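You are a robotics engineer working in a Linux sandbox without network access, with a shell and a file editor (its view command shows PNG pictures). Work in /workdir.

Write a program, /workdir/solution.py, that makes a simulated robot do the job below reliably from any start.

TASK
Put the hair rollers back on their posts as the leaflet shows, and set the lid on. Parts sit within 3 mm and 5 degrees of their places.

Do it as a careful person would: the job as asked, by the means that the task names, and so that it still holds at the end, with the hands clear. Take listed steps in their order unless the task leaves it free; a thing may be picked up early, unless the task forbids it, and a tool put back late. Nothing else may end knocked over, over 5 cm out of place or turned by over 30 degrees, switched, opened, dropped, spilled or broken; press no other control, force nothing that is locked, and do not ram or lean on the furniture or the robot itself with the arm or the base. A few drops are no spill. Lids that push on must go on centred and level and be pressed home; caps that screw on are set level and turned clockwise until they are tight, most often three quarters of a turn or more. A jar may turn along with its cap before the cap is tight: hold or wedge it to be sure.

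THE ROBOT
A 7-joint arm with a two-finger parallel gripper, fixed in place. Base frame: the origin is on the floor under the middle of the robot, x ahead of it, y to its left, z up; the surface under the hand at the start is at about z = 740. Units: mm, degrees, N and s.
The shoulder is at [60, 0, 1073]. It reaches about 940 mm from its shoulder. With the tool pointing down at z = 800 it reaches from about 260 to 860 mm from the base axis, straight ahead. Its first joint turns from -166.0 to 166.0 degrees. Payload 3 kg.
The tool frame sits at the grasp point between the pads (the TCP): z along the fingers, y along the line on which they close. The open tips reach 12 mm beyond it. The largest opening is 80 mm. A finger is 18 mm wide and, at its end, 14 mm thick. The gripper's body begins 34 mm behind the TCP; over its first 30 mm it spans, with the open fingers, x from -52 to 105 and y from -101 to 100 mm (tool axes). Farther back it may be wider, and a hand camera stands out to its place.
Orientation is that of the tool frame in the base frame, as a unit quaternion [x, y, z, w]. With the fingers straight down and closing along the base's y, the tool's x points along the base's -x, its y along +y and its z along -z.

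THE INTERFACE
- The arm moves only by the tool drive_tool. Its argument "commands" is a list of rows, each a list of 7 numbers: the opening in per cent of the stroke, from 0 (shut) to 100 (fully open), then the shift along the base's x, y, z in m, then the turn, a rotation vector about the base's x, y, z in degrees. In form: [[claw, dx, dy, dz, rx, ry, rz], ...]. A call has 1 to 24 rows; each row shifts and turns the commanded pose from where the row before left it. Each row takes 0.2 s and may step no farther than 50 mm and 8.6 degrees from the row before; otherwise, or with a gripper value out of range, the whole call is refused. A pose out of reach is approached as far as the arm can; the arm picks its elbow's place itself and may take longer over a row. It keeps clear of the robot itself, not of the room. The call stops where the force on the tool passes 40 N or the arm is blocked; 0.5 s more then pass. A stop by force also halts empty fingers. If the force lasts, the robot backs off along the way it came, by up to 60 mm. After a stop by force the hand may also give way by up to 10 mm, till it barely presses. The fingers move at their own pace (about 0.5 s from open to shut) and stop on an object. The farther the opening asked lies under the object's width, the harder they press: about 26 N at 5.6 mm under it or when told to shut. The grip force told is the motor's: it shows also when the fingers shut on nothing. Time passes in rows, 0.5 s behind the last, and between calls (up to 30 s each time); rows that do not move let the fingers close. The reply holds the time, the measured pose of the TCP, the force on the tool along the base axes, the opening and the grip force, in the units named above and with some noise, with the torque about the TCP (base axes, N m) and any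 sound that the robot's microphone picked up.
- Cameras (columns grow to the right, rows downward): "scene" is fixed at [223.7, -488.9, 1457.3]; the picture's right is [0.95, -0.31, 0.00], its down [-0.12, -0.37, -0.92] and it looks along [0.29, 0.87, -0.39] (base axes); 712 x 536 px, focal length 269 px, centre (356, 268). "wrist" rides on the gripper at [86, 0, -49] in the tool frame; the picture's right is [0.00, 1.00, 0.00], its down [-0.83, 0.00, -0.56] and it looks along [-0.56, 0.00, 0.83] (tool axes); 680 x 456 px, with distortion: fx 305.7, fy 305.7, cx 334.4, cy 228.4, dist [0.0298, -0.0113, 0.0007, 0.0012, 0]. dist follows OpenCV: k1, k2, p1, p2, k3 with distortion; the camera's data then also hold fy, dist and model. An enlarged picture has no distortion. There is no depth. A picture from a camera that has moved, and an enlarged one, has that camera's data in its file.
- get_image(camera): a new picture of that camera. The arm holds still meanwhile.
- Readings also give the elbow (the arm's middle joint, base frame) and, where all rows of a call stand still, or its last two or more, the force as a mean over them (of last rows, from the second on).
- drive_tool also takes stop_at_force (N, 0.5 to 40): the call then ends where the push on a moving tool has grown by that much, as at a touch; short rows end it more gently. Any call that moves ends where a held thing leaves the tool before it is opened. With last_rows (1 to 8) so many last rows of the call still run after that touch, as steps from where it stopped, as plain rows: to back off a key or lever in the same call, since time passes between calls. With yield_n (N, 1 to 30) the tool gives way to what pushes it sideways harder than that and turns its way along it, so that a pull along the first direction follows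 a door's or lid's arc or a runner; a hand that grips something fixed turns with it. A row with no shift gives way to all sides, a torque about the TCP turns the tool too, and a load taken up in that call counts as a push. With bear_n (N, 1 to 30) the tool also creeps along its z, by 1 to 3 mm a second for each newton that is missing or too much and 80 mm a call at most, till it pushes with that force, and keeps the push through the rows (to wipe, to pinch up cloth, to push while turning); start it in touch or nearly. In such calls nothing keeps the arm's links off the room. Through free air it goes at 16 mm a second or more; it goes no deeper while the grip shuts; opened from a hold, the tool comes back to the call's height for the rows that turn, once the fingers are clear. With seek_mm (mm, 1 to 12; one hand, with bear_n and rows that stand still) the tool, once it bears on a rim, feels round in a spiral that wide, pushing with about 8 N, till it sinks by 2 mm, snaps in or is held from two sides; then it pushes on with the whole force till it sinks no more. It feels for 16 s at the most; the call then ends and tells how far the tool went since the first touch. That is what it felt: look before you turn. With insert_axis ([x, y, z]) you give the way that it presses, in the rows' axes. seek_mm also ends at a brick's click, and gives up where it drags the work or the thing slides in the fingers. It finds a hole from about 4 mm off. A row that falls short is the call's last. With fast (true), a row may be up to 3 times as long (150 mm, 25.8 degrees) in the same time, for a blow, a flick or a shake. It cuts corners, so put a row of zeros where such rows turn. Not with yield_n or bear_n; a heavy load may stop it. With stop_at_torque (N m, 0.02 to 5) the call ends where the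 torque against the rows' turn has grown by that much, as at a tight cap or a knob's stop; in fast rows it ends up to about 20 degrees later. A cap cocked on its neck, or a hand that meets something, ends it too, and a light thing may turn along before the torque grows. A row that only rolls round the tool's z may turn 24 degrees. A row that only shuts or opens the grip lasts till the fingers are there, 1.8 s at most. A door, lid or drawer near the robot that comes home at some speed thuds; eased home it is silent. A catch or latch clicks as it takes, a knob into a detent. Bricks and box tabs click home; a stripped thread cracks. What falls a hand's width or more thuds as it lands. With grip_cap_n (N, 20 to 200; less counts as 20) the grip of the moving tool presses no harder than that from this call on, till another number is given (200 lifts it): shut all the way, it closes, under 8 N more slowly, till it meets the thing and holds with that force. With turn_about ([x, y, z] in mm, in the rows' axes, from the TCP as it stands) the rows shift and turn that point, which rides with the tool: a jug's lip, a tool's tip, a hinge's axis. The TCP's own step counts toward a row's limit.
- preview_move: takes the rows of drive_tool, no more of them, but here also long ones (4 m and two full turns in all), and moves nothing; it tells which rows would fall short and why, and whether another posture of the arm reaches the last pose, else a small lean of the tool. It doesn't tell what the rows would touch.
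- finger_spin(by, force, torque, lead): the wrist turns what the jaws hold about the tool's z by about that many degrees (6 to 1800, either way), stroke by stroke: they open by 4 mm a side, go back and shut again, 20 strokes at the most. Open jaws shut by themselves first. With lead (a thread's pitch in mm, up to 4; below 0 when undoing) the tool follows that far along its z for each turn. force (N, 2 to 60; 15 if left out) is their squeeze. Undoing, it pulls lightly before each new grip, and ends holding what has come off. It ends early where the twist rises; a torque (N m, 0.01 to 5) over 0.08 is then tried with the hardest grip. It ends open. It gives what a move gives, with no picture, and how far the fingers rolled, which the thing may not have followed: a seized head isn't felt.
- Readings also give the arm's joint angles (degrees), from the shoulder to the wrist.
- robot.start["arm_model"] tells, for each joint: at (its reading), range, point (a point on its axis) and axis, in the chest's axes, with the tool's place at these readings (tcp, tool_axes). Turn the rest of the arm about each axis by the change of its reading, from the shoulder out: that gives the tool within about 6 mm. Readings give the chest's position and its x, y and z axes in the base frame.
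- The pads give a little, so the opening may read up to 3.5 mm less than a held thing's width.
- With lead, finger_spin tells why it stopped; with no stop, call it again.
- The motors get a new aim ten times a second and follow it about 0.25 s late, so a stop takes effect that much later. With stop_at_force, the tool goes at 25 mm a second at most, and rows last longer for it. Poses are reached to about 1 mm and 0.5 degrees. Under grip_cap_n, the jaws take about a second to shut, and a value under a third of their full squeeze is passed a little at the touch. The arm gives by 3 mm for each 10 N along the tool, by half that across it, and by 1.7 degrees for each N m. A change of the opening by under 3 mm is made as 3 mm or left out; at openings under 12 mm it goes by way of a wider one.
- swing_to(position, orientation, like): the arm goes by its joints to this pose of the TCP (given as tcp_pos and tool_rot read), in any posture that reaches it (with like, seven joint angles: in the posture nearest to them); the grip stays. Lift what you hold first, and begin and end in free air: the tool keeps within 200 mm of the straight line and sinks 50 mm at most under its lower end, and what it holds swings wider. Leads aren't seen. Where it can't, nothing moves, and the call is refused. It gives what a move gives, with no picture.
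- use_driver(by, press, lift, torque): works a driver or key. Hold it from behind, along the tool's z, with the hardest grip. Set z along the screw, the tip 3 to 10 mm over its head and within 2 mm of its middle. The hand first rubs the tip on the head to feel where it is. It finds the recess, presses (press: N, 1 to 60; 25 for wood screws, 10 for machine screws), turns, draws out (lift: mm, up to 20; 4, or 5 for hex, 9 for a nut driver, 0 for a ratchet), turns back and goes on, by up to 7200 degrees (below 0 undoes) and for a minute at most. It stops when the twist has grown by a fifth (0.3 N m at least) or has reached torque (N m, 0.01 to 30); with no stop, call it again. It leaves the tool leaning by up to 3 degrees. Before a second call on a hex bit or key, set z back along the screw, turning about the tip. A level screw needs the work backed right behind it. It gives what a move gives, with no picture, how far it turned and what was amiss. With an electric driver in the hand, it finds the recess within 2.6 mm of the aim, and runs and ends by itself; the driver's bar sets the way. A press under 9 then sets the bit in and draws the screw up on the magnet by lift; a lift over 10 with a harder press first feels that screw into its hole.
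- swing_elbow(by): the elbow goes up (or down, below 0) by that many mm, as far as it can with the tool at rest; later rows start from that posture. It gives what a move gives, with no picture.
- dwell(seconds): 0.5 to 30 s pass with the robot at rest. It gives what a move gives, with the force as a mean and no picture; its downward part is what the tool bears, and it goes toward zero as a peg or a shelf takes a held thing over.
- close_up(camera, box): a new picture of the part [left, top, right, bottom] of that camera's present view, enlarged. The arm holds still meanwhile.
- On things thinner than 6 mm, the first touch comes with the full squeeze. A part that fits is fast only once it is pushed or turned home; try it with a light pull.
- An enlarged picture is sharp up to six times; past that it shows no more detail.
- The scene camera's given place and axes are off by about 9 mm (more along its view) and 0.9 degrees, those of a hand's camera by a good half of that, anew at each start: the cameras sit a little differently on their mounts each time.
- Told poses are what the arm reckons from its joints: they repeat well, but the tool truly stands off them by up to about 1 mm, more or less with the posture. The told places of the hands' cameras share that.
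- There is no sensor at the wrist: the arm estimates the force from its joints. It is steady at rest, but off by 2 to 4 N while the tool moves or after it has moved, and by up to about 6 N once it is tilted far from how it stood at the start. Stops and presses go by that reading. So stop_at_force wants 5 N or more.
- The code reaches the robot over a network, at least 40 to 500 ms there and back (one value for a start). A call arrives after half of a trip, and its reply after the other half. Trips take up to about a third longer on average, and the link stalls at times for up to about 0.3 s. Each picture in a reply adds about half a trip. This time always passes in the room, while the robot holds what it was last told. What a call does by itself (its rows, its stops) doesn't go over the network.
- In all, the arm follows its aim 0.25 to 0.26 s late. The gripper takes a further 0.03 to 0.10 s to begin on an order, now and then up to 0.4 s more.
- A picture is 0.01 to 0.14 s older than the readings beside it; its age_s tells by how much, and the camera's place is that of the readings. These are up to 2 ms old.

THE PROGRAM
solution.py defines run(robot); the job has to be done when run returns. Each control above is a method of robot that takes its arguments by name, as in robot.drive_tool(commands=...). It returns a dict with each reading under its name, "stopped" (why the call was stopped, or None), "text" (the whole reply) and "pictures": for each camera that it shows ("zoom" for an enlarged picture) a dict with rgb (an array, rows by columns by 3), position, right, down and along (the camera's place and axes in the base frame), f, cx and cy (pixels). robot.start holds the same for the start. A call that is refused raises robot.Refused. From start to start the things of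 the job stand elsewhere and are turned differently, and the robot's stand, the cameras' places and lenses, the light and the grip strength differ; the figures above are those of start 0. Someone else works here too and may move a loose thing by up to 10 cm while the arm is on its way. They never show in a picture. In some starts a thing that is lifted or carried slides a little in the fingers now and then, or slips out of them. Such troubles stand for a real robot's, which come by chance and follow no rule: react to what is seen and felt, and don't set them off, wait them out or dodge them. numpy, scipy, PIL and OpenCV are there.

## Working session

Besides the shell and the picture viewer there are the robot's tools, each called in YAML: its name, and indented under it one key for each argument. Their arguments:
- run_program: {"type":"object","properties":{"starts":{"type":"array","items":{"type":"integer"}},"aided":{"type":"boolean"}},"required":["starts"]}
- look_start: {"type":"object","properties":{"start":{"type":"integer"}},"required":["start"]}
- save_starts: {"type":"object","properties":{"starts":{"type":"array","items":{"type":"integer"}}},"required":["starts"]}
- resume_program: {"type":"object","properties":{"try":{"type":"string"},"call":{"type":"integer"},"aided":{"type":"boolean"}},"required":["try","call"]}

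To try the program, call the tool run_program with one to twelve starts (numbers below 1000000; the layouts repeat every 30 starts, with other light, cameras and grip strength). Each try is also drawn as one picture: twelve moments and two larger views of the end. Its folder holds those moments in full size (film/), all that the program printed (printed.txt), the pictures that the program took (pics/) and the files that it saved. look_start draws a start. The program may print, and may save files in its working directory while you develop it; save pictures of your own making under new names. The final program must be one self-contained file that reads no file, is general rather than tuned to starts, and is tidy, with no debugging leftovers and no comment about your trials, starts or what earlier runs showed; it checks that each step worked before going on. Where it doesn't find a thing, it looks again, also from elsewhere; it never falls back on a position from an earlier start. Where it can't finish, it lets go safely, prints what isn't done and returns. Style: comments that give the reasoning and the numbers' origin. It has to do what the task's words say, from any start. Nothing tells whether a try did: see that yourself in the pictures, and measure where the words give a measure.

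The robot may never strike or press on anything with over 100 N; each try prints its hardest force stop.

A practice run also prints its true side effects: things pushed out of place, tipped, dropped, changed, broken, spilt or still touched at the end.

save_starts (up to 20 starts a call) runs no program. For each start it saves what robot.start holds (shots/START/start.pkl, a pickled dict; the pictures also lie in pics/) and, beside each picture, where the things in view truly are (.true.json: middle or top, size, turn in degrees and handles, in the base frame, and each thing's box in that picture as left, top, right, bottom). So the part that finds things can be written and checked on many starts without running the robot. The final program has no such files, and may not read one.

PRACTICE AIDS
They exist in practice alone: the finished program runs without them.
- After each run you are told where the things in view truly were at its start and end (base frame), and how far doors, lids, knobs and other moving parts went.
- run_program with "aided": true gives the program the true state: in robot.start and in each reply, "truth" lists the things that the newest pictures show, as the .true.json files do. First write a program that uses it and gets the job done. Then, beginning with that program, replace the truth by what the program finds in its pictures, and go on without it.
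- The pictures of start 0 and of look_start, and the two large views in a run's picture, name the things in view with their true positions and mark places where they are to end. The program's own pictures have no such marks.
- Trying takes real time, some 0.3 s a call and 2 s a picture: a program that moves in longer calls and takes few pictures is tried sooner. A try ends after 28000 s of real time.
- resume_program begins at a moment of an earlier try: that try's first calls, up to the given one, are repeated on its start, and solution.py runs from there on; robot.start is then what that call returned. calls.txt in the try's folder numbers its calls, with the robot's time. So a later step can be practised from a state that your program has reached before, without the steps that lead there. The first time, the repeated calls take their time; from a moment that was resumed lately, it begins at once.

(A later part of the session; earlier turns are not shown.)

```bash
cd /workdir; cat src/30_plan.py
```

```text
# ---------------------------------------------------------------------------------
# Reach and clearance. A pose of the hand is [x, y, z, yaw, pitch, roll]. With all three
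# angles zero the fingers point down and the camera is on the -x side. Pitch turns about
# the closing line and raises the camera; yaw is not wrapped, as it winds the last joint.
# ---------------------------------------------------------------------------------

STROKE, FINGER_WIDTH = 80.0, 18.0
FINGER_REACH, FINGER_DEPTH = 12.0, 34.0     # from the TCP to the tips, and back to the hand's body
CAMERA_IN_TOOL = np.array([86.0, 0.0, -49.0])
CAMERA_SLANT = 34.0     # it looks towards the fingers by this much
# Link lengths, from robot.start["arm_model"].
SHOULDER = np.array([60.0, 0.0, 1073.0])
UPPER_ARM, FOREARM, FOREARM_KINK = 326.6, 392.8, 12.1
WRIST_BACK, WRIST_ASIDE = 207.0, 88.0
LAST_JOINT = (-209.0, 119.0)
LEAST_SPAN = 245.0      # from shoulder to wrist, with the elbow 8 degrees short of its stop


def tool_axes(poses):
    poses = np.asarray(poses, float)
    down = np.diag([-1.0, 1.0, -1.0])
    return turn("z", poses[..., 3]) @ turn("x", poses[..., 5]) @ turn("y", poses[..., 4]) @ down


def tool_frame(pose):
    return Frame(np.array(pose[:3], float), tool_axes(pose))


def shifted(poses, shift):
    poses = np.array(poses, float)
    poses[..., :3] += shift
    return poses


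def way_out(poses):
    """The direction in which the open fingers leave a part: upwards, square to the closing line."""
    closing = tool_axes(poses)[..., 1]
    return unit(UP - closing * closing[..., 2:])


def posture(poses):
    """The arm with its elbow up: spare reach, spare angle of the wrist's joints, wrist, forearm."""
    axes = tool_axes(poses)
    along = axes[..., 2]
    knuckle = poses[:, :3] - WRIST_BACK * along
    forearm = unit(knuckle - SHOULDER)
    for _ in range(6):      # the wrist's offset lies in the plane of the forearm and the tool
        aside = unit(forearm - along * np.sum(forearm * along, 1, keepdims=True))
        wrist = knuckle - WRIST_ASIDE * aside
        span = np.linalg.norm(wrist - SHOULDER, axis=1)
        line = unit(wrist - SHOULDER)
        cosine = (span ** 2 + FOREARM ** 2 - UPPER_ARM ** 2) / (2 * span * FOREARM)
        dip = (np.arccos(np.clip(cosine, -1, 1)) - np.radians(FOREARM_KINK))[:, None]
        forearm = line * np.cos(dip) - unit(UP - line * line[:, 2:]) * np.sin(dip)
    last = np.degrees(np.arctan2(np.sum(aside * axes[..., 1], 1), -np.sum(aside * axes[..., 0], 1)))
    wound = heading(wrist - SHOULDER) - poses[:, 3]
    last = wound + wrap(last - wound)
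    # With the tool nearly in line with the forearm, or bent upwards from it, the wrist would flip over.
    bend = angle_between(forearm, along)
    side = unit(np.cross(UP, line))
    twist = np.degrees(np.arctan2(np.sum(along * side, 1), np.sum(along * np.cross(side, forearm), 1)))
    spare_angle = np.min([last - LAST_JOINT[0], LAST_JOINT[1] - last, bend - 10, 165 - bend, 105 - np.abs(twist)], axis=0)
    return np.minimum(UPPER_ARM + FOREARM - span, (span - LEAST_SPAN) / 3), spare_angle, wrist, forearm


def balls(radius, *values):
    points = lattice(*values)
    return np.column_stack([points, np.full(len(points), radius)])


def finger_balls(width):
    """Both fingers as balls [x, y, z, radius]: 18 x 14 mm tips that slant outwards higher up."""
    one = np.vstack([balls(2, (-7, 0, 7), (2, 12), (10, 1, -8)),
                     balls(2, (-8, 0, 8), (9, 18), (-17,)),
                     balls(2, (-9, 0, 9), (13, 24), (-27,))]) + [0, width / 2, 0, 0]
    return np.vstack([one, one * [1, -1, 1, 1]])


# The rest of the hand, after the task's figures, side views from the scene camera and touches on the table.
HAND_BALLS = np.vstack([
    balls(10, (-10, 10), np.linspace(-91, 91, 15), (-44,)),     # the body's lower face
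    balls(12, (-16, 16), np.linspace(-89, 89, 9), (-66, -92, -120)),
    balls(6, (-46, -32), (-15, 0, 15), (-52, -68, -83)),        # the box opposite the camera
    *(balls(5, (x,), (-11, 0, 11), (z,)) for x, z in ((95, -53), (105, -68), (80, -62), (89, -78))),    # the camera
    balls(14, (93,), (0,), (-65,)),
    balls(10, (45, 65), (0,), (-84,)),                          # its bracket
    balls(50, (0,), (0,), (-150, -190, -230, -270)),            # the last joint's housing
])

# What is built round the heater's site, triangulated like the parts.
LEAFLET_HALF_WIDTH, LEAFLET_LENGTH, LEAFLET_LEAN = 210.0, 297.0, 25.0      # an A3 board that leans back
LEAFLET_NEAR_X = 210.0  # about here its foot is looked for
SIDE_WALL_Y, BACK_WALL_X, TABLE_FRONT_X = 385.0, 405.0, -340.0
NEIGHBOUR_Y = -388.0    # here another job's things begin
NEIGHBOUR_BOXES = (     # lower and upper corners
    ((-46, -520, 0), (136, -390, 99)),          # a wooden stand
    ((-30, -440, 0), (125, -398, 136)),         # the pumps that stand in it
    ((-135, -1200, 0), (405, -520, 140)),       # a tray and bottles
)
COLLARS = (-129, -1200, 0), (-93, -383, 18)     # a row of light, loose ones, with gaps between them


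def box_distance(points, low, high):
    beyond = np.maximum(np.subtract(low, points), np.subtract(points, high))
    return np.linalg.norm(np.maximum(beyond, 0), axis=-1) + np.minimum(beyond.max(-1), 0)


def rod_distance(points, middle, axis, radius, length):
    offset = points - middle
    along = offset @ axis
    out = np.sqrt(np.maximum(np.sum(offset * offset, -1) - along ** 2, 0)) - radius
    over = np.abs(along) - length / 2
    return np.hypot(np.maximum(out, 0), np.maximum(over, 0)) + np.minimum(np.maximum(out, over), 0)


def lid_balls(lid):
    """Points along the lid's lower and upper edge. Its frame's origin is on the floor under its middle."""
    x, y = LID_HALF
    heights = (0, LID_HEIGHT)
    points = np.vstack([lattice(np.linspace(-x, x, 17), (-y, y), heights), lattice((-x, x), np.linspace(-y, y, 13), heights)])
    return np.column_stack([lid.outer(points), np.zeros(len(points))])


def roller_balls(roller):
    """A chain of balls that stands for a carried roller."""
    radius = roller.size.radius
    steps = np.linspace(-1, 1, 5)[:, None] * (ROLLER_LENGTH / 2 - radius / 2)
    return np.column_stack([roller.middle + steps * roller.axis, np.full(5, radius)])


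class Bench:
    """Where things are, as far as is known, and how far the robot keeps from them."""

    def __init__(self, site):
        self.site = site        # under the heater as first found, with x away from the robot
        self.heater = site
        self.loose = []         # rollers that are not on a post
        self.filled = set()     # numbers of the seats that have their roller
        self.snags = []         # poses that the hand could not get to, whatever the model says
        self.lid = None         # its frame, while it stands somewhere
        self.leaflet = None     # at the middle of its foot, z up its face and x into it

    @property
    def table(self):
        return self.site.origin[2]

    def seated(self):
        return [seat for number, seat in enumerate(seats(self.heater)) if number in self.filled]

    def missing(self, size):
        return len(size.row_y) - sum(roller.size is size for roller in self.loose + self.seated())

    def leaning(self, x, y):
        return self.site @ Frame(np.array([x, y, 0.0]), turn("y", LEAFLET_LEAN))

    def boards(self):
        """The leaning boards as (frame, half width). One that isn't located is taken to fill its whole stretch."""
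        ours = (self.leaflet, LEAFLET_HALF_WIDTH + 2) if self.leaflet else (self.leaning(LEAFLET_NEAR_X - 20, 0), 350)
        return ours, (self.leaning(LEAFLET_NEAR_X, NEIGHBOUR_Y - 420), 400)

    def over_heater(self, point):
        return (np.abs(self.heater.inner(point)[:2]) < HEATER_HALF).all()

    def on_table(self, point):
        """Whether a roller can be there; this rules out the ones printed on the leaflet."""
        x, y, _ = self.site.inner(point)
        for board, half in self.boards():
            depth, aside, _ = board.inner([point[0], point[1], self.table])
            if depth > -5 and abs(aside) < half + 3:
                return False
        return TABLE_FRONT_X - 20 < x < BACK_WALL_X and NEIGHBOUR_Y - 200 < y < SIDE_WALL_Y

    def distance(self, points, ignore=()):
        """From points to the nearest thing other than the table top."""
        local = self.site.inner(points)
        found = [SIDE_WALL_Y - local[..., 1], BACK_WALL_X - local[..., 0],
                 box_distance(self.heater.inner(points), (*-HEATER_HALF, -50), (*HEATER_HALF, DECK_HEIGHT))]
        found += [box_distance(local, low, high) for low, high in NEIGHBOUR_BOXES]
        found += [box_distance(board.inner(points), (0, -half, -100), (200, half, LEAFLET_LENGTH))
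                  for board, half in self.boards()]
        if "collars" not in ignore:
            found.append(box_distance(local, *COLLARS))
        if self.lid is not None and "lid" not in ignore:
            found.append(box_distance(self.lid.inner(points), (*-LID_HALF, -50), (*LID_HALF, LID_HEIGHT)))
            found.append(box_distance(self.lid.raised(HANDLE_LEVEL).inner(points), -HANDLE_HALF, HANDLE_HALF))
        nearest = np.min(found, axis=0)

        # Posts and rollers concern only the points that are low down.
        low = local[..., 2] < DECK_HEIGHT + ROLLER_LENGTH + 90
        rods = [] if "posts" in ignore else posts(self.heater)
        rods += [(roller.middle, roller.axis, roller.size.radius, ROLLER_LENGTH)
                 for roller in self.loose + self.seated() if roller not in ignore]
        low_points = points[low]
        nearest[low] = np.min([nearest[low]] + [rod_distance(low_points, *rod) for rod in rods], axis=0)
        return nearest

    def clearance(self, poses, width, ignore=(), load=None):
        """The least gap round the fingers, hand, wrist and load (balls in the tool frame) at each pose."""
        poses = np.atleast_2d(poses)
        fingers = finger_balls(width)
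        hand = np.vstack([fingers, HAND_BALLS] + ([] if load is None else [load]))
        points = poses[:, None, :3] + hand[:, :3] @ tool_axes(poses).transpose(0, 2, 1)
        _, _, wrist, forearm = posture(poses)
        arm = wrist[:, None] - forearm[:, None] * np.array([0, 80, 160, 240])[:, None]
        points = np.concatenate([points, arm], axis=1)
        radius = np.r_[hand[:, 3], np.full(4, 72)]
        over_table = points[..., 2] - self.table - radius
        # The table's height is well known, so the finger tips need only 1.5 mm over it.
        tips = over_table[:, :len(fingers)]
        tips[tips > 1.5] = np.inf
        over_table[:, len(fingers) + len(HAND_BALLS):len(hand)] = np.inf    # a load may be set down on it
        gaps = over_table.min(axis=1)
        free = gaps > 0
        gaps[free] = np.minimum(gaps[free], (self.distance(points[free], ignore) - radius).min(axis=1))
        return gaps

    def best_pose(self, poses, width, ignore=(), dislike=0.0, load=None, least_gap=2.5):
        """The pose in reach that is roomiest, there and on the way down to it, and its cost.

        dislike is added to each pose's cost. Returns (None, inf) if no pose will do.
        """
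        spare, spare_angle, _, _ = posture(poses)
        # Near full stretch or a joint's stop the arm follows badly, so those poses cost more.
        cost = dislike + awkwardness(poses) + 0.4 * np.maximum(25 - spare, 0) + 0.3 * np.maximum(30 - spare_angle, 0)
        for snag in self.snags:
            cost = cost + 40 * np.maximum(1 - np.linalg.norm((poses - snag) / 45, axis=1), 0)
        order = np.argsort(cost)
        order = order[((spare > 6) & (spare_angle > 12))[order]]
        best, least = None, np.inf
        for first in range(0, len(order), 120):     # a batch at a time, for as long as one can be cheaper
            keep = order[first:first + 120]
            keep, gap = keep[cost[keep] < least], np.inf
            for back in (0, 12, 30, 60):
                if len(keep):
                    there = shifted(poses[keep], back * way_out(poses[keep]))
                    gap = np.minimum(gap, self.clearance(there, width, ignore, load))
                    total = cost[keep] + 0.25 * np.maximum(12 - gap, 0) ** 2
                    good = (gap > least_gap) & (total < least)
                    keep, gap, total = keep[good], gap[good], total[good]
            if len(keep):
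                best, least = poses[keep[total.argmin()]], total.min()
        return best, least


def wound_yaws(point, yaws):
    """Each of these yaws in the windings that the last joint may allow at that point."""
    ahead = heading(np.asarray(point) - SHOULDER)
    yaws = ahead + wrap(np.asarray(yaws, float) - ahead)
    yaws = np.concatenate([yaws, yaws + 360])
    return yaws[(yaws > ahead - 130) & (yaws < ahead + 230)]


def poses_at(point, yaws, pitches, rolls=(0,)):
    return lattice(*np.asarray(point)[:, None], wound_yaws(point, yaws), pitches, rolls)


def awkwardness(poses):
    """Other things being equal, the hand stands upright with its camera towards the robot."""
    swung = np.abs(poses[:, 3] - heading(poses[:, :3] - SHOULDER))
    wound = np.maximum(swung - 120, 0)      # beyond this the arm takes part of the turn by swinging its elbow aside
    return 0.01 * swung + 0.08 * wound + 0.1 * np.abs(poses[:, 4]) + 0.3 * np.abs(poses[:, 5])
```

```bash
cd /workdir; cat src/35_grasp.py
```

```text
# ---------------------------------------------------------------------------------
# Grasps and places
# ---------------------------------------------------------------------------------

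GRIP_DEPTH = 8.0    # under a roller's top: the pads cover its cap, and only the slim tips go between neighbours
TAKE_GAP, LEAVE_GAP = 6.0, 3.0      # between a pad and the part, on the way to it and from it
ALL_ROUND = np.arange(0, 360, 7.5)
PITCHES = (0, 10, -10, 20, -20, 30, 40, 46)     # lowered by over 20 degrees the camera is the hand's lowest part
STAND_PITCH = 45.0  # half the quarter turn that stands a roller up


@dataclass
class Grasp:
    pose: np.ndarray
    span: float     # the part's width between the pads
    cost: float
    gap: float = TAKE_GAP


def cheapest(grasps):
    return min((grasp for grasp in grasps if grasp.pose is not None), key=lambda grasp: grasp.cost, default=None)


def top_grasp(bench, roller, pitches, gap=TAKE_GAP, ignore=()):
    """For a roller that stands, on the table or on its post."""
    span = 2 * roller.size.radius
    poses = poses_at(max(roller.top, roller.foot, key=UP.dot) - GRIP_DEPTH * UP, ALL_ROUND, pitches)
    poses, lifts = raised(poses, (0, 4))
    pose, cost = bench.best_pose(poses, span + 2 * gap, [roller, *ignore], lifts)
    return cheapest([Grasp(pose, span, cost, gap)])


def mounting_grasp(bench, roller, seat):
    """A grasp whose pitch also suits the post, since the roller keeps its tilt in the fingers."""
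    options = []
    for pitch in PITCHES:
        take = top_grasp(bench, roller, (pitch,))
        leave = take and top_grasp(bench, seat, (pitch,), LEAVE_GAP, [roller])
        if leave:
            options.append(Grasp(take.pose, take.span, take.cost + leave.cost))
    return cheapest(options)


def raised(poses, lifts):
    """Each pose drawn back by each lift, which keeps the finger tips off the table; and those lifts."""
    return (np.vstack([shifted(poses, lift * way_out(poses)) for lift in lifts]), np.repeat(lifts, len(poses)))


def standing_up_poses(roller):
    """Across a lying roller's cap, slanted towards its hole."""
    point = roller.top - 10 * roller.axis
    return raised(poses_at(point, [heading(roller.axis)], (STAND_PITCH - 4, STAND_PITCH), (-6, 0, 6)), (1, 3, 5))


def standing_up_grasp(bench, roller, ignore=()):
    poses, lifts = standing_up_poses(roller)
    span = 2 * roller.size.radius
    pose, cost = bench.best_pose(poses, span + 2 * TAKE_GAP, [roller, *ignore], 0.5 * lifts - 0.3 * (poses[:, 4] - STAND_PITCH))
    return cheapest([Grasp(pose, span, cost)])


def loose_poses(roller, endways, most_skew):
    """Poses all round a roller, across it or by its ends, and how much each is disliked.

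    The closing line may be askew by most_skew degrees, as the pads turn the roller square.
    """
    poses = poses_at(roller.middle, heading(roller.axis) + ALL_ROUND, np.arange(-50, 61, 10), np.arange(-32, 33, 8))
    skew = np.abs(np.degrees(np.arcsin(np.minimum(np.abs(tool_axes(poses)[..., 1] @ roller.axis), 1))) - 90 * endways)
    poses, skew = poses[skew < most_skew], skew[skew < most_skew]
    axes, found, dislike = tool_axes(poses), [], []
    for shift, lift in lattice((0, -6, 6) if endways else (0, -12, 12, -23, 23), (0, 3.5, 7)):
        # The pads may sit off the middle of an end face, or anywhere along the flank where both meet it.
        offset = shift * (axes[..., 0] if endways else roller.axis) + lift * way_out(poses)
        depth = np.sum(offset * axes[..., 2], 1) + np.max((roller.middle - roller.rims()) @ axes[..., 2].T, axis=0)
        outermost = np.abs(offset @ roller.axis) + (roller.size.radius + 3) * np.tan(np.radians(skew))
        fits = (depth < FINGER_DEPTH - 4.5) & (endways | (outermost < 28.5))
        found.append(shifted(poses, offset)[fits])
        dislike.append(0.5 * lift + (0.6 * abs(shift) + skew[fits] if endways else 0.1 * abs(shift) + 0.5 * skew[fits]))
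    return np.vstack(found), np.concatenate(dislike)


def carrying_grasp(bench, roller, ignore=()):
    """Any square grasp that gets a roller out of where it is. Where room is short, the fingers open less."""
    for gap, most_skew, least_gap in ((TAKE_GAP, 12, 2.5), (LEAVE_GAP, 5, 1)):
        options = []
        for endways in (False, True):
            span = ROLLER_LENGTH if endways else 2 * roller.size.radius
            poses, dislike = loose_poses(roller, endways, most_skew)
            if len(poses):
                pose, cost = bench.best_pose(poses, span + 2 * gap, [roller, *ignore], dislike, least_gap=least_gap)
                options.append(Grasp(pose, span, cost + 6 * endways + 5 * (TAKE_GAP - gap), gap))
        if cheapest(options):
            return cheapest(options)
    return None


def cornered_grasp(bench, roller):
    """The last resorts for a roller that has fallen into a corner.

    The fingers close well askew across it, and open that much wider; or they feel their way in among the collars.
    """
    radius = roller.size.radius
    for skew in (25, 42):
        slant = np.radians(skew)
        gap = 2 + radius * (1 / np.cos(slant) - 1) + FINGER_WIDTH / 2 * np.tan(slant)
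        poses, dislike = loose_poses(roller, False, skew)
        pose, cost = bench.best_pose(poses, 2 * (radius + gap), [roller], dislike, least_gap=1)
        if pose is not None:
            return Grasp(pose, 2 * radius, cost, gap)
    return carrying_grasp(bench, roller, ["collars"])


def moving_grasp(bench, roller, ignore=()):
    """The grasp by which to move a roller: one that brings it nearer to standing dot up, if there is one."""
    righting = None
    if roller.upright:
        righting = top_grasp(bench, roller, PITCHES, ignore=ignore) or top_grasp(bench, roller, PITCHES, LEAVE_GAP, ignore)
    elif roller.top_known and abs(roller.axis[2]) < 0.2:
        righting = standing_up_grasp(bench, roller, ignore)
    elif roller.top_known and roller.axis[2] < -0.99:       # on its head: it is first laid down
        righting = top_grasp(bench, roller, (-STAND_PITCH,), ignore=ignore)
    return righting or carrying_grasp(bench, roller, ignore)


def in_the_way(bench, roller):
    """The neighbour to move so that the hand can get at a roller, or None if that won't help.

    One is taken off its post again only if moving loose ones is not enough.
    """
    bare = copy(bench)
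    bare.loose, bare.filled = bench.loose + bench.seated(), set()
    for movable in (bench.loose, bare.loose):
        others = [other for other in movable if other is not roller]
        grasp = moving_grasp(bare, roller, others)
        if grasp:
            way = shifted([grasp.pose] * 3, np.outer((0, 12, 30), way_out(grasp.pose)))
            gaps = [bare.clearance(way, grasp.span + 2 * grasp.gap, set(bare.loose) - {other}).min() for other in others]
            return next((others[n] for n in np.argsort(gaps)[:4] if moving_grasp(bare, others[n])), None)
    return None


def endangered(bench, number):
    """A loose roller that the hand could hardly get at any more once that seat is filled, or None."""
    later = copy(bench)
    later.filled = bench.filled | {number}
    seat = seats(bench.heater)[number]
    for roller in bench.loose:
        if np.linalg.norm(roller.middle - seat.middle) < 170:
            now, then = carrying_grasp(bench, roller), carrying_grasp(later, roller)
            if now and (then is None or then.cost > now.cost + 15):
                return roller
    return None


def centred(held):
    """A roller in the tool frame as the closing pads leave it: midway between them, and square to them."""
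    endways = abs(held.axis[1]) > 0.7
    axis = unit(held.axis * ([0, 1, 0] if endways else [1, 0, 1]))
    return Roller(held.size, held.middle * [1, 0, 1], axis, held.top_known)


def holding_poses(held, middle, yaws, lying=False):
    """Poses that put a held roller (in the tool frame) at middle, upright or level."""
    x, y, z = held.axis * [-1, 1, -1]       # as the hand holds it with all angles zero
    if not lying:
        sign = 1 if held.top_known else np.sign(z)
        pitch, roll = np.degrees([np.arctan2(-sign * x, sign * z), np.arctan2(sign * y, np.hypot(x, z))])
    elif abs(y) < 0.7:
        pitch, roll = np.degrees(np.arctan(z / x)), 0
    else:
        pitch, roll = 0, -np.degrees(np.arctan(z / y))
    poses = poses_at(middle, yaws, (pitch,), (roll,))
    return shifted(poses, -tool_axes(poses) @ held.middle)


def free_spots(bench, near):
    """Places on the table with room round them, the nearest and roomiest first."""
    spots = bench.site.outer(lattice(np.arange(TABLE_FRONT_X + 90, 160, 30), np.arange(-330, 241, 30), (20,)))
    room = bench.distance(spots)
    for snag in bench.snags:
        room = np.minimum(room, np.linalg.norm(spots[:, :2] - snag[:2], axis=1) - 50)
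    cramped = np.maximum(430 - np.linalg.norm(spots[:, :2] - SHOULDER[:2], axis=1), 0)     # the arm has to fold up there
    cost = 0.1 * np.linalg.norm(spots - near, axis=1) + 0.4 * cramped - np.minimum(room, 110)
    return [spots[n] - 20 * UP for n in np.argsort(cost) if room[n] > 45]


def spot_to_stand(bench, held, span, near):
    """The pose in which to stand the held roller on the table."""
    options = []
    for spot in free_spots(bench, near)[:40]:
        poses = holding_poses(held, spot + UP * ROLLER_LENGTH / 2, ALL_ROUND[::2])
        pose, cost = bench.best_pose(poses, span + 2 * TAKE_GAP, least_gap=4)
        if pose is not None:
            options.append(Grasp(pose, span, cost))
        if len(options) == 5:
            break
    return cheapest(options)


def spot_to_lay(bench, held, span, near):
    """The pose in which to lay the held roller down, turned so that it can then be stood up."""
    options = []
    for spot in free_spots(bench, near)[:40]:
        poses = holding_poses(held, spot + UP * (held.size.radius + 0.5), ALL_ROUND[::3], lying=True)
        for pose in poses:
            pose, cost = bench.best_pose(np.array([shifted(pose, lift * UP) for lift in (0, 2, 4)]),
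                                         span + 2 * LEAVE_GAP, dislike=np.array([0, 4, 8]))
            after = pose is not None and standing_up_grasp(bench, held.moved(tool_frame(pose)))
            if after:
                options.append(Grasp(pose, span, cost + 2 * after.cost))
        if len(options) >= 25:
            break
    return cheapest(options)


def spot_for(bench, held, span, near):
    """Where to put a held roller down: standing dot up, or else lying, or else standing as it is."""
    return (held.top_known and spot_to_stand(bench, held, span, near) or spot_to_lay(bench, held, span, near)
            or spot_to_stand(bench, Roller(held.size, held.middle, held.axis, False), span, near))


HANDLE_GRIP = LID_HEIGHT + 16     # even slanted, the finger tips stay 1 mm over the lid


def lid_seat(heater):
    return heater @ Frame.level([0, 0, RIM_HEIGHT], 90)


def is_home(lid, heater):
    """Whether the lid sits round the deck, which leaves it 1.5 mm of play.

    Its height decides: with even one side on the deck, its middle would be 3 mm higher.
    """
    seat = lid_seat(heater)
    x, y, z = seat.inner(lid.origin)
    return np.hypot(x, y) < 8 and abs(z) < 1.6 and abs(wrap(lid.yaw - seat.yaw, 180)) < 5 and lid.axes[2, 2] > 0.999


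def handle_pose(bench, lid, pitch, endways=False):
    """The better of the two ways round to grip the handle at that pitch, and its cost."""
    poses = []
    for way_round in (0, 180):
        axes = lid.axes @ turn("z", way_round + 90 * endways) @ turn("y", pitch)
        yaw, roll, slant = Rotation.from_matrix(axes).as_euler("ZXY", degrees=True)
        poses.append(poses_at(lid.outer(HANDLE_GRIP * UP), [yaw], (slant,), (roll,)))
    return bench.best_pose(np.vstack(poses), STROKE, ["lid"], least_gap=8)


def closing_grasp(bench, lid):
    """A grasp across the handle whose pitch suits both the lid's place and the heater."""
    options = []
    for pitch in (0, 8, -8, 16, -14, 24, 32):
        (pose, take), (_, leave) = handle_pose(bench, lid, pitch), handle_pose(bench, lid_seat(bench.heater), pitch)
        if np.isfinite(take + leave):
            options.append(Grasp(pose, 2 * HANDLE_HALF[1], take + leave))
    return cheapest(options)


def freeing_grasp(bench, lid):
    """Any grasp of the handle, across it or by its ends, that keeps the hand's body off the lid."""
    options = []
    for endways, pitch in lattice((0, 1), np.arange(-50, 51, 5)):
        hand = tool_frame([0, 0, HANDLE_GRIP, 90 * endways, pitch, 0]).outer(HAND_BALLS[:, :3])
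        if np.min(box_distance(hand, (*-LID_HALF, 0), (*LID_HALF, LID_HEIGHT)) - HAND_BALLS[:, 3]) > 6:
            pose, cost = handle_pose(bench, lid, pitch, endways)
            options.append(Grasp(pose, 2 * HANDLE_HALF[0 if endways else 1], cost + 0.1 * abs(pitch)))
    return cheapest(options)


def lid_pose(bench, held, place):
    """The pose that puts the held lid (its frame in the tool's) level at a place, either way round, and its cost."""
    x, y, z = held.axes[:, 2] * [-1, 1, -1]
    pitch, roll = np.degrees([np.arctan2(-x, z), np.arcsin(y)])
    yaw = place.yaw - heading(tool_axes([0, 0, 0, 0, pitch, roll]) @ held.axes[:, 0])
    poses = poses_at(place.origin, (yaw, yaw + 180), (pitch,), (roll,))
    return bench.best_pose(shifted(poses, -tool_axes(poses) @ held.origin), STROKE, ["lid"])


def room_for_lid(bench, lid):
    """The gap between the lid in that place and everything else, the table's edge included."""
    edge = lid_balls(lid)[:, :3]
    return min(bench.distance(edge, ["lid"]).min(), bench.site.inner(edge)[:, 0].min() - TABLE_FRONT_X + 10)


def spot_for_lid(bench, held, near):
    """A free place on the table for the held lid, from which it is easy to put on the heater; or None."""
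    options = []
    for x, y, yaw in lattice(np.arange(-220, 61, 40), np.arange(-260, 261, 40), (0, 45, 90, 135)):
        place = bench.site @ Frame.level((x, y, 0), yaw)
        cost = lid_pose(bench, held, place)[1] if room_for_lid(bench, place) > 25 else np.inf
        after = np.isfinite(cost) and closing_grasp(bench, place)
        if after:
            options.append((cost + after.cost + 0.03 * np.linalg.norm(place.origin - near), place))
    return min(options, key=lambda option: option[0])[1] if options else None


def lid_drag(bench):
    """How to slide a lid whose handle is out of reach: the pose that presses on its top, and the shift."""
    lid = bench.lid
    shifts = lattice(np.arange(-180, 1, 20), np.arange(-60, 1, 15), (0,)) @ bench.site.axes.T
    options = []
    for shift in sorted(shifts, key=np.linalg.norm)[1:]:
        way = [Frame(lid.origin + part * shift, lid.axes) for part in (0, 0.3, 0.6, 1)]
        gaps = [room_for_lid(bench, place) for place in way]
        grasp = min(gaps[1:]) > min(gaps[0] - 1, 15) and closing_grasp(bench, way[-1])
        if grasp:
            # Pulled by a point ahead of its middle, the lid trails without turning.
            point = lid.outer(LID_HEIGHT * UP) + 85 * unit(shift) + FINGER_REACH * UP
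            pose, cost = bench.best_pose(poses_at(point, ALL_ROUND, (0, 10, 20, 30, 40)), 0, ["lid"], least_gap=8)
            if pose is not None and (np.abs(lid.inner(point)[:2]) < LID_HALF - 15).all():
                options.append((cost + 2 * grasp.cost + 0.03 * np.linalg.norm(shift), pose, shift))
    return min(options, key=lambda option: option[0])[1:] if options else None


def viewpoint(bench, target, yaws, slant, distance):
    """A pose that shows the target from that far, with the camera looking about that way.

    slant is the sight line's angle from straight down. The target is kept in the part
    of the picture that the fingers leave free. Returns None if there is no such pose.
    """
    yaws = np.atleast_1d(yaws)
    poses, dislike = [], []
    for swing, more_slant in lattice((0, -15, 15, -35, 35, -60, 60), (0, -10, 10, 20)):
        sight = np.radians(slant + more_slant)
        some = poses_at(target, yaws + swing, np.arange(-20, 41, 10))
        off_centre = np.abs(slant + more_slant - (CAMERA_SLANT - 8 - some[:, 4]))
        some = some[off_centre < 17]
        level = turn("z", some[:, 3])[..., 0]
        eye = -distance * (np.sin(sight) * level - np.cos(sight) * UP)
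        poses.append(shifted(some, eye - tool_axes(some) @ CAMERA_IN_TOOL))
        dislike.append(0.25 * abs(swing) + 0.4 * abs(more_slant) + 0.15 * off_centre[off_centre < 17])
    return bench.best_pose(np.vstack(poses), STROKE, dislike=np.concatenate(dislike), least_gap=15)[0]


def between(start, goal, stride, twist):
    """Evenly spaced poses from just after start to goal."""
    turned = np.linalg.norm(goal[3:] - start[3:]) * 1.2     # a bound on the true turn at the pitches used
    count = int(np.ceil(max(np.linalg.norm(goal[:3] - start[:3]) / stride, turned / twist, 1)))
    return np.linspace(start, goal, count + 1)[1:]


def routes(bench, start, goal, height, width, load=None):
    """Lists of way points, the most direct first: up to that height over the table, across, and down to the goal.

    The detours draw the hand towards the robot or away from it while it turns, or stand it upright,
    which keeps the wrist from flipping over. If every one is tight somewhere, only the roomiest is given.
    """
    def aloft(pose):
        return shifted(pose, UP * max(bench.table + height - pose[2], 0))

    def detour(pose, inwards, higher, upright):
        pose = shifted(pose, higher * UP - inwards * unit((pose[:3] - SHOULDER) * [1, 1, 0]))
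        return np.r_[pose[:4], 0, 0] if upright else pose

    first, last = aloft(start), aloft(goal)
    best, best_margin = None, -np.inf
    detours = lattice((0, 90, -100, 180), (0, 90, -100, 180), (0, 70), (0, 60))
    for out, back, higher, upright in sorted(detours, key=lambda sizes: np.abs(sizes).sum()):
        way = [first, detour(first, out, higher, upright), detour(last, back, higher, upright), last]
        poses = np.vstack([between(a, b, 25, 10) for a, b in zip(way, way[1:])])
        spare, spare_angle, _, _ = posture(poses)
        gaps = bench.clearance(poses, width, load=load)
        # Nothing on the way should be tighter than the ends are anyway.
        margin = min(np.min(values - min(wish, values[0], values[-1]))
                     for values, wish in ((gaps, 25), (spare, 15), (spare_angle, 12)))
        if margin > best_margin:
            best, best_margin = way, margin
        if margin > -1:
            yield way + [goal]
    if best_margin <= -1:
        yield best + [goal]
```

```bash
cd /workdir; sed -n 38,80p runs/044_start229/out.txt | cut -c1-200
```

```text
 260   stock [0, 1, 2, 3, 4] [('s', [713.0, 226.0, 752.0], [-0.1, -1.0, -0.0], True), ('m', [776.0, 129.0, 755.0], [0.2, -1.0, -0.0], True), ('m', [854.0, 111.0, 755.0], [0.9, 0.4, 0.0], True)] 8
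 263  take medium [677. 131. 771.] [0. 0. 1.] True [677. 131. 794. -53.   0.   0.] 1
 272    [stopped: stopped in row 5: the held thing left the tool; the commanded pose is now the measured one]
 272 Setback: the arm did not get where it was sent (stopped in row 5: the held thing left the tool; the commanded pose is now the measured one)
 296   refit [ 0.1 -0.1 -0. ] 0.0 0.78
 307   anyhow small [713.4 225.6 752. ] [-0.12 -0.99 -0.  ] 0.94 0.99
 317   anyhow medium [776.  129.3 755.1] [ 0.21 -0.98 -0.  ] 0.96 1.0
 327   anyhow medium [838.  104.3 755. ] [-0.93 -0.37  0.01] 0.39 0.55
 339   anyhow medium [854.  110.6 755. ] [0.92 0.39 0.02] 0.94 0.19
 342   anyhow medium [854.  110.7 755. ] [-0.92 -0.39 -0.02] 0.96 0.17
 346   anyhow medium [854.1 110.8 754.9] [-0.92 -0.38 -0.02] 0.94 0.19
 346   stray medium [854. 111. 755.]
 356   anyhow medium [854.  110.8 755.2] [0.92 0.38 0.02] 0.94 0.19
 359   anyhow medium [854.  110.8 755.2] [0.92 0.38 0.02] 0.95 0.18
 363   anyhow medium [854.1 110.8 755.1] [0.92 0.38 0.02] 0.96 0.19
 363   stray medium [721. 171. 766.]
 374   anyhow medium [710.  157.6 755.2] [-0.78 -0.62  0.  ] 0.9 0.96
 377   stock [0, 1, 2, 3, 4] [('s', [713.0, 226.0, 752.0], [-0.1, -1.0, -0.0], True), ('m', [776.0, 129.0, 755.0], [0.2, -1.0, -0.0], True), ('m', [838.0, 104.0, 755.0], [-0.9, -0.4, 0.0], False), ('m
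 381  take medium [776. 129. 755.] [ 0.2 -1.  -0. ] True [776. 129. 755. -78.   0.   0.] 1
 391   load 31.0 foot [ 1.9 -0.  -2.7] top [ 2.1 -0.   2.6] 0.79
 396   load 30.8 foot [ 0.1 -0.  -0.1] top [ 0.1 -0.   0.1] 0.82
 397   down [473. 221. 756. 135.  -5.   0.] 4.6 [474.2 219.9 757.3] [-0.71  0.71 -0.  ]
 411   anyhow medium [474.1 218.8 755.2] [-0.71  0.7  -0.  ] 0.99 1.0
 418  take medium [838. 104. 755.] [-0.9 -0.4  0. ] False [817.  96. 755.  14.   0.   0.] 6
 424 Setback: the fingers closed to 0.0 mm, on a part that is 31 mm wide
 448   refit [ 0.   0.1 -0. ] -0.1 0.78
 459   anyhow medium [709.9 157.4 755.2] [0.79 0.62 0.01] 0.91 0.92
 474   anyhow small [713.4 225.5 751.9] [-0.12 -0.99  0.  ] 0.95 0.97
 484   anyhow medium [474.1 218.6 755.2] [-0.71  0.71 -0.  ] 1.0 1.0
 493   anyhow medium [861.  104.1 755.4] [0.78 0.62 0.01] 0.95 1.0
 496   stock [0, 1, 2, 3, 4] [('m', [710.0, 157.0, 755.0], [0.8, 0.6, 0.0], True), ('s', [713.0, 226.0, 752.0], [-0.1, -1.0, 0.0], True), ('m', [474.0, 219.0, 755.0], [-0.7, 0.7, -0.0], True), ('m', [
 500  take medium [710. 157. 755.] [0.8 0.6 0. ] True [710. 157. 755. -52.  10.   0.] 8
 510   load 62.0 foot [ 0.5 -0.1  0.1] top [ 0.5 -0.1  0.1] 0.87
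 514   load 62.0 foot [ 0.4 -0.1  0.1] top [ 0.4 -0.1  0.1] 0.97
 515   down [414. 400. 756.  -0.   0.  -0.] 3.2 [414.2 400.2 755.9] [-0.01  1.    0.  ]
 528   anyhow medium [416.8 400.  755.1] [-0.01  1.    0.01] 0.99 1.0
 531  take medium [474. 219. 755.] [-0.7  0.7 -0. ] True [459. 233. 756. 135.  45.   0.] 6
 541   load 31.8 foot [ 0.5 -0.1  0.6] top [ 0.6 -0.1  0.5] 0.93
 545   load 31.8 foot [ 0.7 -0.1 -0.1] top [ 0.3 -0.1  0.4] 0.93
 546   down [444. 219. 792.  90. -45.  -0.] 3.3 [444.5 219.7 771.2] [ 0.   -0.01  1.  ]
 552  take medium [445. 220. 771.] [0. 0. 1.] True [445. 220. 794.  30.   0.   0.] 0
 562   load 31.2 foot [ 1.  -0.1 -0.2] top [-0.2 -0.1 -0.1] 0.88
 562   heater [-0.1 -0.  -0. ] 0.67
```

```bash
cd /workdir; cat src/80_survey.py
```

```text
# ---------------------------------------------------------------------------------
# Getting about and finding things
# ---------------------------------------------------------------------------------

# Heights over the table at which a carried part clears the seated rollers by 28 or 18 mm.
CARRY_HEIGHT = DECK_HEIGHT + 2 * ROLLER_LENGTH - GRIP_DEPTH + 28    # of the TCP, with a roller
LID_CARRY_HEIGHT = DECK_HEIGHT + ROLLER_LENGTH + 18                 # of the lid's lower edge
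# Looks over the table as (x, y, yaw, slant, distance) from the heater's site. They cover it from
# the front edge to the leaflet, and from all sides, which is what the calibration needs.
ROUND_OF_LOOKS = ((0, -10, 0, 15, 270), (-130, -200, -10, 15, 290), (20, -240, -70, 25, 280),
                  (170, -240, -10, 20, 270), (40, -200, 70, 25, 290), (90, -110, 150, 15, 270))
# More looks, at the places where only a roller that was dropped or moved gets to.
WIDER_LOOKS = ((-220, 0, 0, 15, 300), (-220, 230, 10, 15, 300), (60, 240, 20, 25, 300), (150, 60, 0, 15, 260),
               (-230, -380, -20, 15, 300), (280, -300, -20, 35, 320), (20, -440, -40, 20, 330))
# Looks for the lid as (x, y, yaw), and at one thing from several sides as (yaw, slant).
LID_LOOKS = ((-70, 240, 0), (60, 240, 40), (0, 0, 0), (-190, 200, 70), (-200, -50, 0), (60, -250, 0), (0, 260, 90))
CLOSE_LOOKS = ((0, 10), (-55, 38), (55, 38), (0, 45), (120, 25))


class Survey:
    """Keeps the bench's model true to the pictures."""

    def __init__(self, robot):
        self.robot, self.arm = robot, Arm(robot)
        self.bench = None
        self.held = None        # the roller in the fingers, in the tool frame
        self.held_lid = None    # likewise the lid's frame

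    def travel(self, goal):
        height, load = CARRY_HEIGHT, None
        if self.held:
            load = roller_balls(self.held)
        if self.held_lid:
            load = lid_balls(self.held_lid)
            height = LID_CARRY_HEIGHT - (load[:, :3] @ tool_axes(self.arm.pose)[2]).min()
        width = max(self.arm.width, self.arm.claw * STROKE / 100)
        for tangled in (False, True):
            if tangled:     # many turns of the hand can leave the elbow far aside, and a joint at its stop
                self.arm.untangle(heading(self.bench.site.origin - SHOULDER))
            ways = islice(routes(self.bench, self.arm.pose, goal, height, width, load), 12)
            way = next(filter(self.arm.can_go, ways), None)
            if way:
                return self.arm.move(way, 40.0 if load is None else 30.0)
        self.bench.snags.append(goal)
        raise OutOfReach("the arm finds no way to where it is needed")

    def look_at(self, target, yaws, slant, distance):
        """A view of the target from about there, or None if the hand can't get there."""
        for farther in (0, 40, -30):
            pose = viewpoint(self.bench, target, yaws, slant, distance + farther)
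            if pose is not None:
                with suppress(OutOfReach):
                    self.travel(pose)
                    return self.arm.look()
        return None

    def heater_guesses(self):
        """Where the heater seems to be: in the first pictures, then in a sweep of the hand round the robot."""
        pictures = self.robot.start["pictures"]
        yield spot_heater(View(pictures["scene"], Camera()), (250, 250), 650, least=0.25)
        view = self.arm.view(pictures["wrist"])
        yield spot_heater(view, view.frame.origin, 550, least=0.42)
        for bearing in (30, 65, 100, -5, -40):
            self.arm.move([lookout(bearing)])
            view = self.arm.look()
            yield spot_heater(view, view.frame.origin, 550, least=0.42)

    def find_heater(self):
        for guess in self.heater_guesses():
            if guess is None:
                continue
            away = guess.axes[:, 0] @ (guess.origin - SHOULDER) > 0
            self.bench = Bench(Frame.level(guess.origin, guess.yaw + 180 * (not away)))
            view = self.look_at(guess.outer(UP * DECK_HEIGHT), self.bench.site.yaw, 25, 330)
            if view is None:
                continue
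            self.arm.camera.balance(view.rgb)
            starts = filter(None, (guess, spot_heater(view, guess.origin, 120, least=0.2)))
            fits = [fit_heater(start, [view], (12, 8, 5, 3), height_give=5) for start in starts]
            heater, found = max(fits, key=lambda fit: fit[1])
            if found > 0.5:
                yaw = self.bench.site.yaw + wrap(heater.yaw - self.bench.site.yaw, 180)
                self.bench = Bench(Frame.level([*heater.origin[:2], TABLE_GUESS], yaw))
                return
        raise Setback("the heater is not to be seen")

    def refit_heater(self, views):
        """The heater is loose too: fit it where it was, and if that fits poorly search round about."""
        bench = self.bench

        def fit(guess):
            yaw = bench.heater.yaw + wrap(guess.yaw - bench.heater.yaw, 180)
            return fit_heater(Frame.level([*guess.origin[:2], bench.table], yaw), views, (8, 5, 3, 2))

        heater, found = fit(bench.heater)
        if found < 0.6:
            # Seated rollers hide much of the rim, so a faint match is worth a fit.
            guesses = filter(None, (spot_heater(view, bench.heater.origin, 130, least=0.15) for view in views))
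            heater, found = max([(heater, found), *map(fit, guesses)], key=lambda option: option[1])
        print("  refit", bench.heater.inner(heater.origin).round(1), round(heater.yaw - bench.heater.yaw, 1), round(found, 2))
        if found < 0.45:
            raise Setback("the heater's edge does not fit the pictures")
        bench.heater = heater

    def look_over_heater(self):
        """Two views of the whole deck, to which the heater's place is fitted afresh."""
        bench = self.bench
        middle = bench.heater.outer((DECK_HEIGHT + ROLLER_LENGTH / 2) * UP)
        views = [self.look_at(middle, bench.site.yaw + yaw, slant, 280) for yaw, slant in ((0, 15), (70, 20))]
        views = list(filter(None, views))
        self.refit_heater(views)
        return views

    def find_leaflet(self):
        bench = self.bench
        for aside, distance in ((0, 450), (-100, 400), (80, 500)):
            view = self.look_at(bench.site.outer([LEAFLET_NEAR_X, aside, 50]), bench.site.yaw, 50, distance)
            bench.leaflet = view and find_leaflet(view, bench)
            if bench.leaflet:
                return view

    def look_round(self, looks, shift=(0, 0)):
        site = self.bench.site
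        views = [self.look_at(site.outer([x + shift[0], y + shift[1], 40]), site.yaw + yaw, slant, distance)
                 for x, y, yaw, slant, distance in looks]
        return [view for view in views if view]

    def set_up(self):
        """Find the heater, leaflet, lid and rollers, and calibrate the camera on the way."""
        self.find_heater()
        bench, camera = self.bench, self.arm.camera
        leaflet_view = self.find_leaflet()
        views = []
        for shift in ((0, 0), (-50, 40)):
            views += self.look_round(ROUND_OF_LOOKS, shift)
            calibrate(camera, views, bench)
            dots, miss = calibrate(camera, views, bench)      # once more, as the dots are now found better
            if miss < 0.6:
                break
        else:
            raise Setback("the camera could not be calibrated")
        over_table = dots[:, 2] - ROLLER_LENGTH
        table = np.median(np.where(over_table > bench.table + DECK_HEIGHT / 2, over_table - DECK_HEIGHT, over_table))
        bench.site.origin[2] = table
        self.refit_heater(views)
        bench.site = bench.heater
        # The leaflet shows the thick posts at the back; the right way round fits better by about 5.
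        flipped = bench.site @ Frame.level((0, 0, 0), 180)
        if posts_fit(flipped, views) > posts_fit(bench.site, views) + 1.5:
            bench.heater = flipped
        print("posts", [posts_fit(bench.site @ Frame.level((0, 0, 0), flip), views).round(1) for flip in (0, 180)], bench.site.origin.round(1), camera.error.round(2), miss)
        if leaflet_view:
            bench.leaflet = find_leaflet(leaflet_view, bench) or bench.leaflet
        self.take_stock(views)
        bench.lid = next(self.lid_sightings(), None)

    def look_again(self):
        """Take stock from the usual round of looks, and from a wider one if a roller is missing."""
        bench, views = self.bench, []
        before = bench.loose
        bench.lid = next(self.lid_sightings(), bench.lid)
        for looks in (ROUND_OF_LOOKS, WIDER_LOOKS):
            views += self.look_round(looks)
            self.refit_heater(views)
            self.take_stock(views)
            # Only what stands where it stood is taken on trust: a roller that fell may lean or be perched.
            doubtful = [roller for roller in bench.loose if not (roller.upright and same_roller(roller, before))]
            bench.loose = [roller for roller in bench.loose if roller not in doubtful]
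            for roller in doubtful:
                self.examine(roller.size, roller.middle)
            for size in filter(bench.missing, SIZES):
                lost = [old.middle for old in before if old.size is size and not same_roller(old, bench.loose)]
                for place in lost + stray_places(views, size, bench):
                    if bench.missing(size) > 0:
                        print("  stray", size.name, place.round())
                        self.examine(size, place)
            print("  stock", sorted(bench.filled), [(r.size.name[0], r.middle.round().tolist(), r.axis.round(1).tolist(), r.top_known) for r in bench.loose if r.examined], len(bench.loose))
            if all(bench.missing(size) <= 0 for size in SIZES):
                break

    def close_looks(self, target):
        """Ever longer lists of views of a point from several sides, three at least."""
        views = []
        for yaw, slant in CLOSE_LOOKS:
            view = self.look_at(target, heading(target - SHOULDER) + yaw, slant, 200)
            if view:
                views.append(view)
                if len(views) >= 3:
                    yield views

    def examine(self, size, near):
        """Add the roller of that size near a point to the loose ones, with its pose and which end has the dot."""
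        for views in self.close_looks(near):
            roller = fit_anyhow(views, size, self.bench, near)
            if roller:
                break
        else:
            return
        roller.examined = True
        self.bench.loose.append(roller)
        self.read_ends(views)
        for out in sorted((roller.axis, -roller.axis), key=UP.dot, reverse=True):
            if not roller.top_known and out[2] > -0.25:
                face = roller.middle + out * ROLLER_LENGTH / 2
                view = self.look_at(face, heading(-out), np.clip(angle_between(out, UP), 10, 45), 190)
                self.read_ends([view] if view else [])

    def take_stock(self, views):
        """List the loose rollers afresh from several views."""
        bench = self.bench
        bench.filled = {number for number, seat in enumerate(seats(bench.heater))
                        if any(is_seated(view, seat) for view in views)
                        or number in bench.filled and not any(is_empty(view, seat) for view in views)}
        sightings = [(view, roller) for view in views for roller in rollers_in(view, bench)]
        # Dots are surer than outlines, and near sightings surer than far ones.
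        sightings.sort(key=lambda s: (not s[1].top_known, np.linalg.norm(s[1].middle - s[0].frame.origin)))
        bench.loose = []
        for _, roller in sightings:
            if not any(in_each_other(roller, other) for other in bench.loose) and not denied(views, roller, bench):
                bench.loose.append(roller)
        self.read_ends(views)

    def update(self, view):
        """Bring the list of loose rollers up to date with one more picture."""
        bench = self.bench
        kept = [old for old in bench.loose if not denied([view], old, bench)]
        hidden = [old for old in kept if old.examined or not in_sight(view, old.rims(), old, bench).all()]
        seen = rollers_in(view, bench, hidden)
        for new in seen:
            old = same_roller(new, kept)
            if old and old.top_known and not new.top_known:
                new.axis, new.top_known = new.axis * np.sign(new.axis @ old.axis), True
        bench.loose = seen + [old for old in kept if not any(in_each_other(old, new) for new in seen)]
        self.read_ends([view])

    def read_ends(self, views):
        for roller in self.bench.loose:
            votes = 0 if roller.top_known else sum(end_mark(view, roller) for view in views)
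            if votes:
                roller.axis, roller.top_known = np.sign(votes) * roller.axis, True

    def lid_sightings(self):
        """Look for the lid, first where it was last, and yield each place where it seems to be."""
        bench = self.bench
        looks = [(bench.site.outer([x, y, 0]), yaw) for x, y, yaw in LID_LOOKS]
        if bench.lid:
            looks = [(bench.lid.origin, 0), (bench.lid.origin, 60)] + looks
        for place, yaw in looks:
            view = self.look_at(place + HANDLE_LEVEL * UP, bench.site.yaw + yaw, 25, 290)
            lid = view and spot_lid(view, bench)
            if lid:
                yield lid

    def measure_lid(self):
        bench, last = self.bench, self.bench.lid
        for sighting in self.lid_sightings():
            bench.lid = sighting
            for views in self.close_looks(sighting.outer(HANDLE_LEVEL * UP)):
                lid = measure_lid(views, bench)
                if lid:
                    bench.lid = lid
                    return
            bench.lid = last
        raise Setback("the lid is not to be seen")
```

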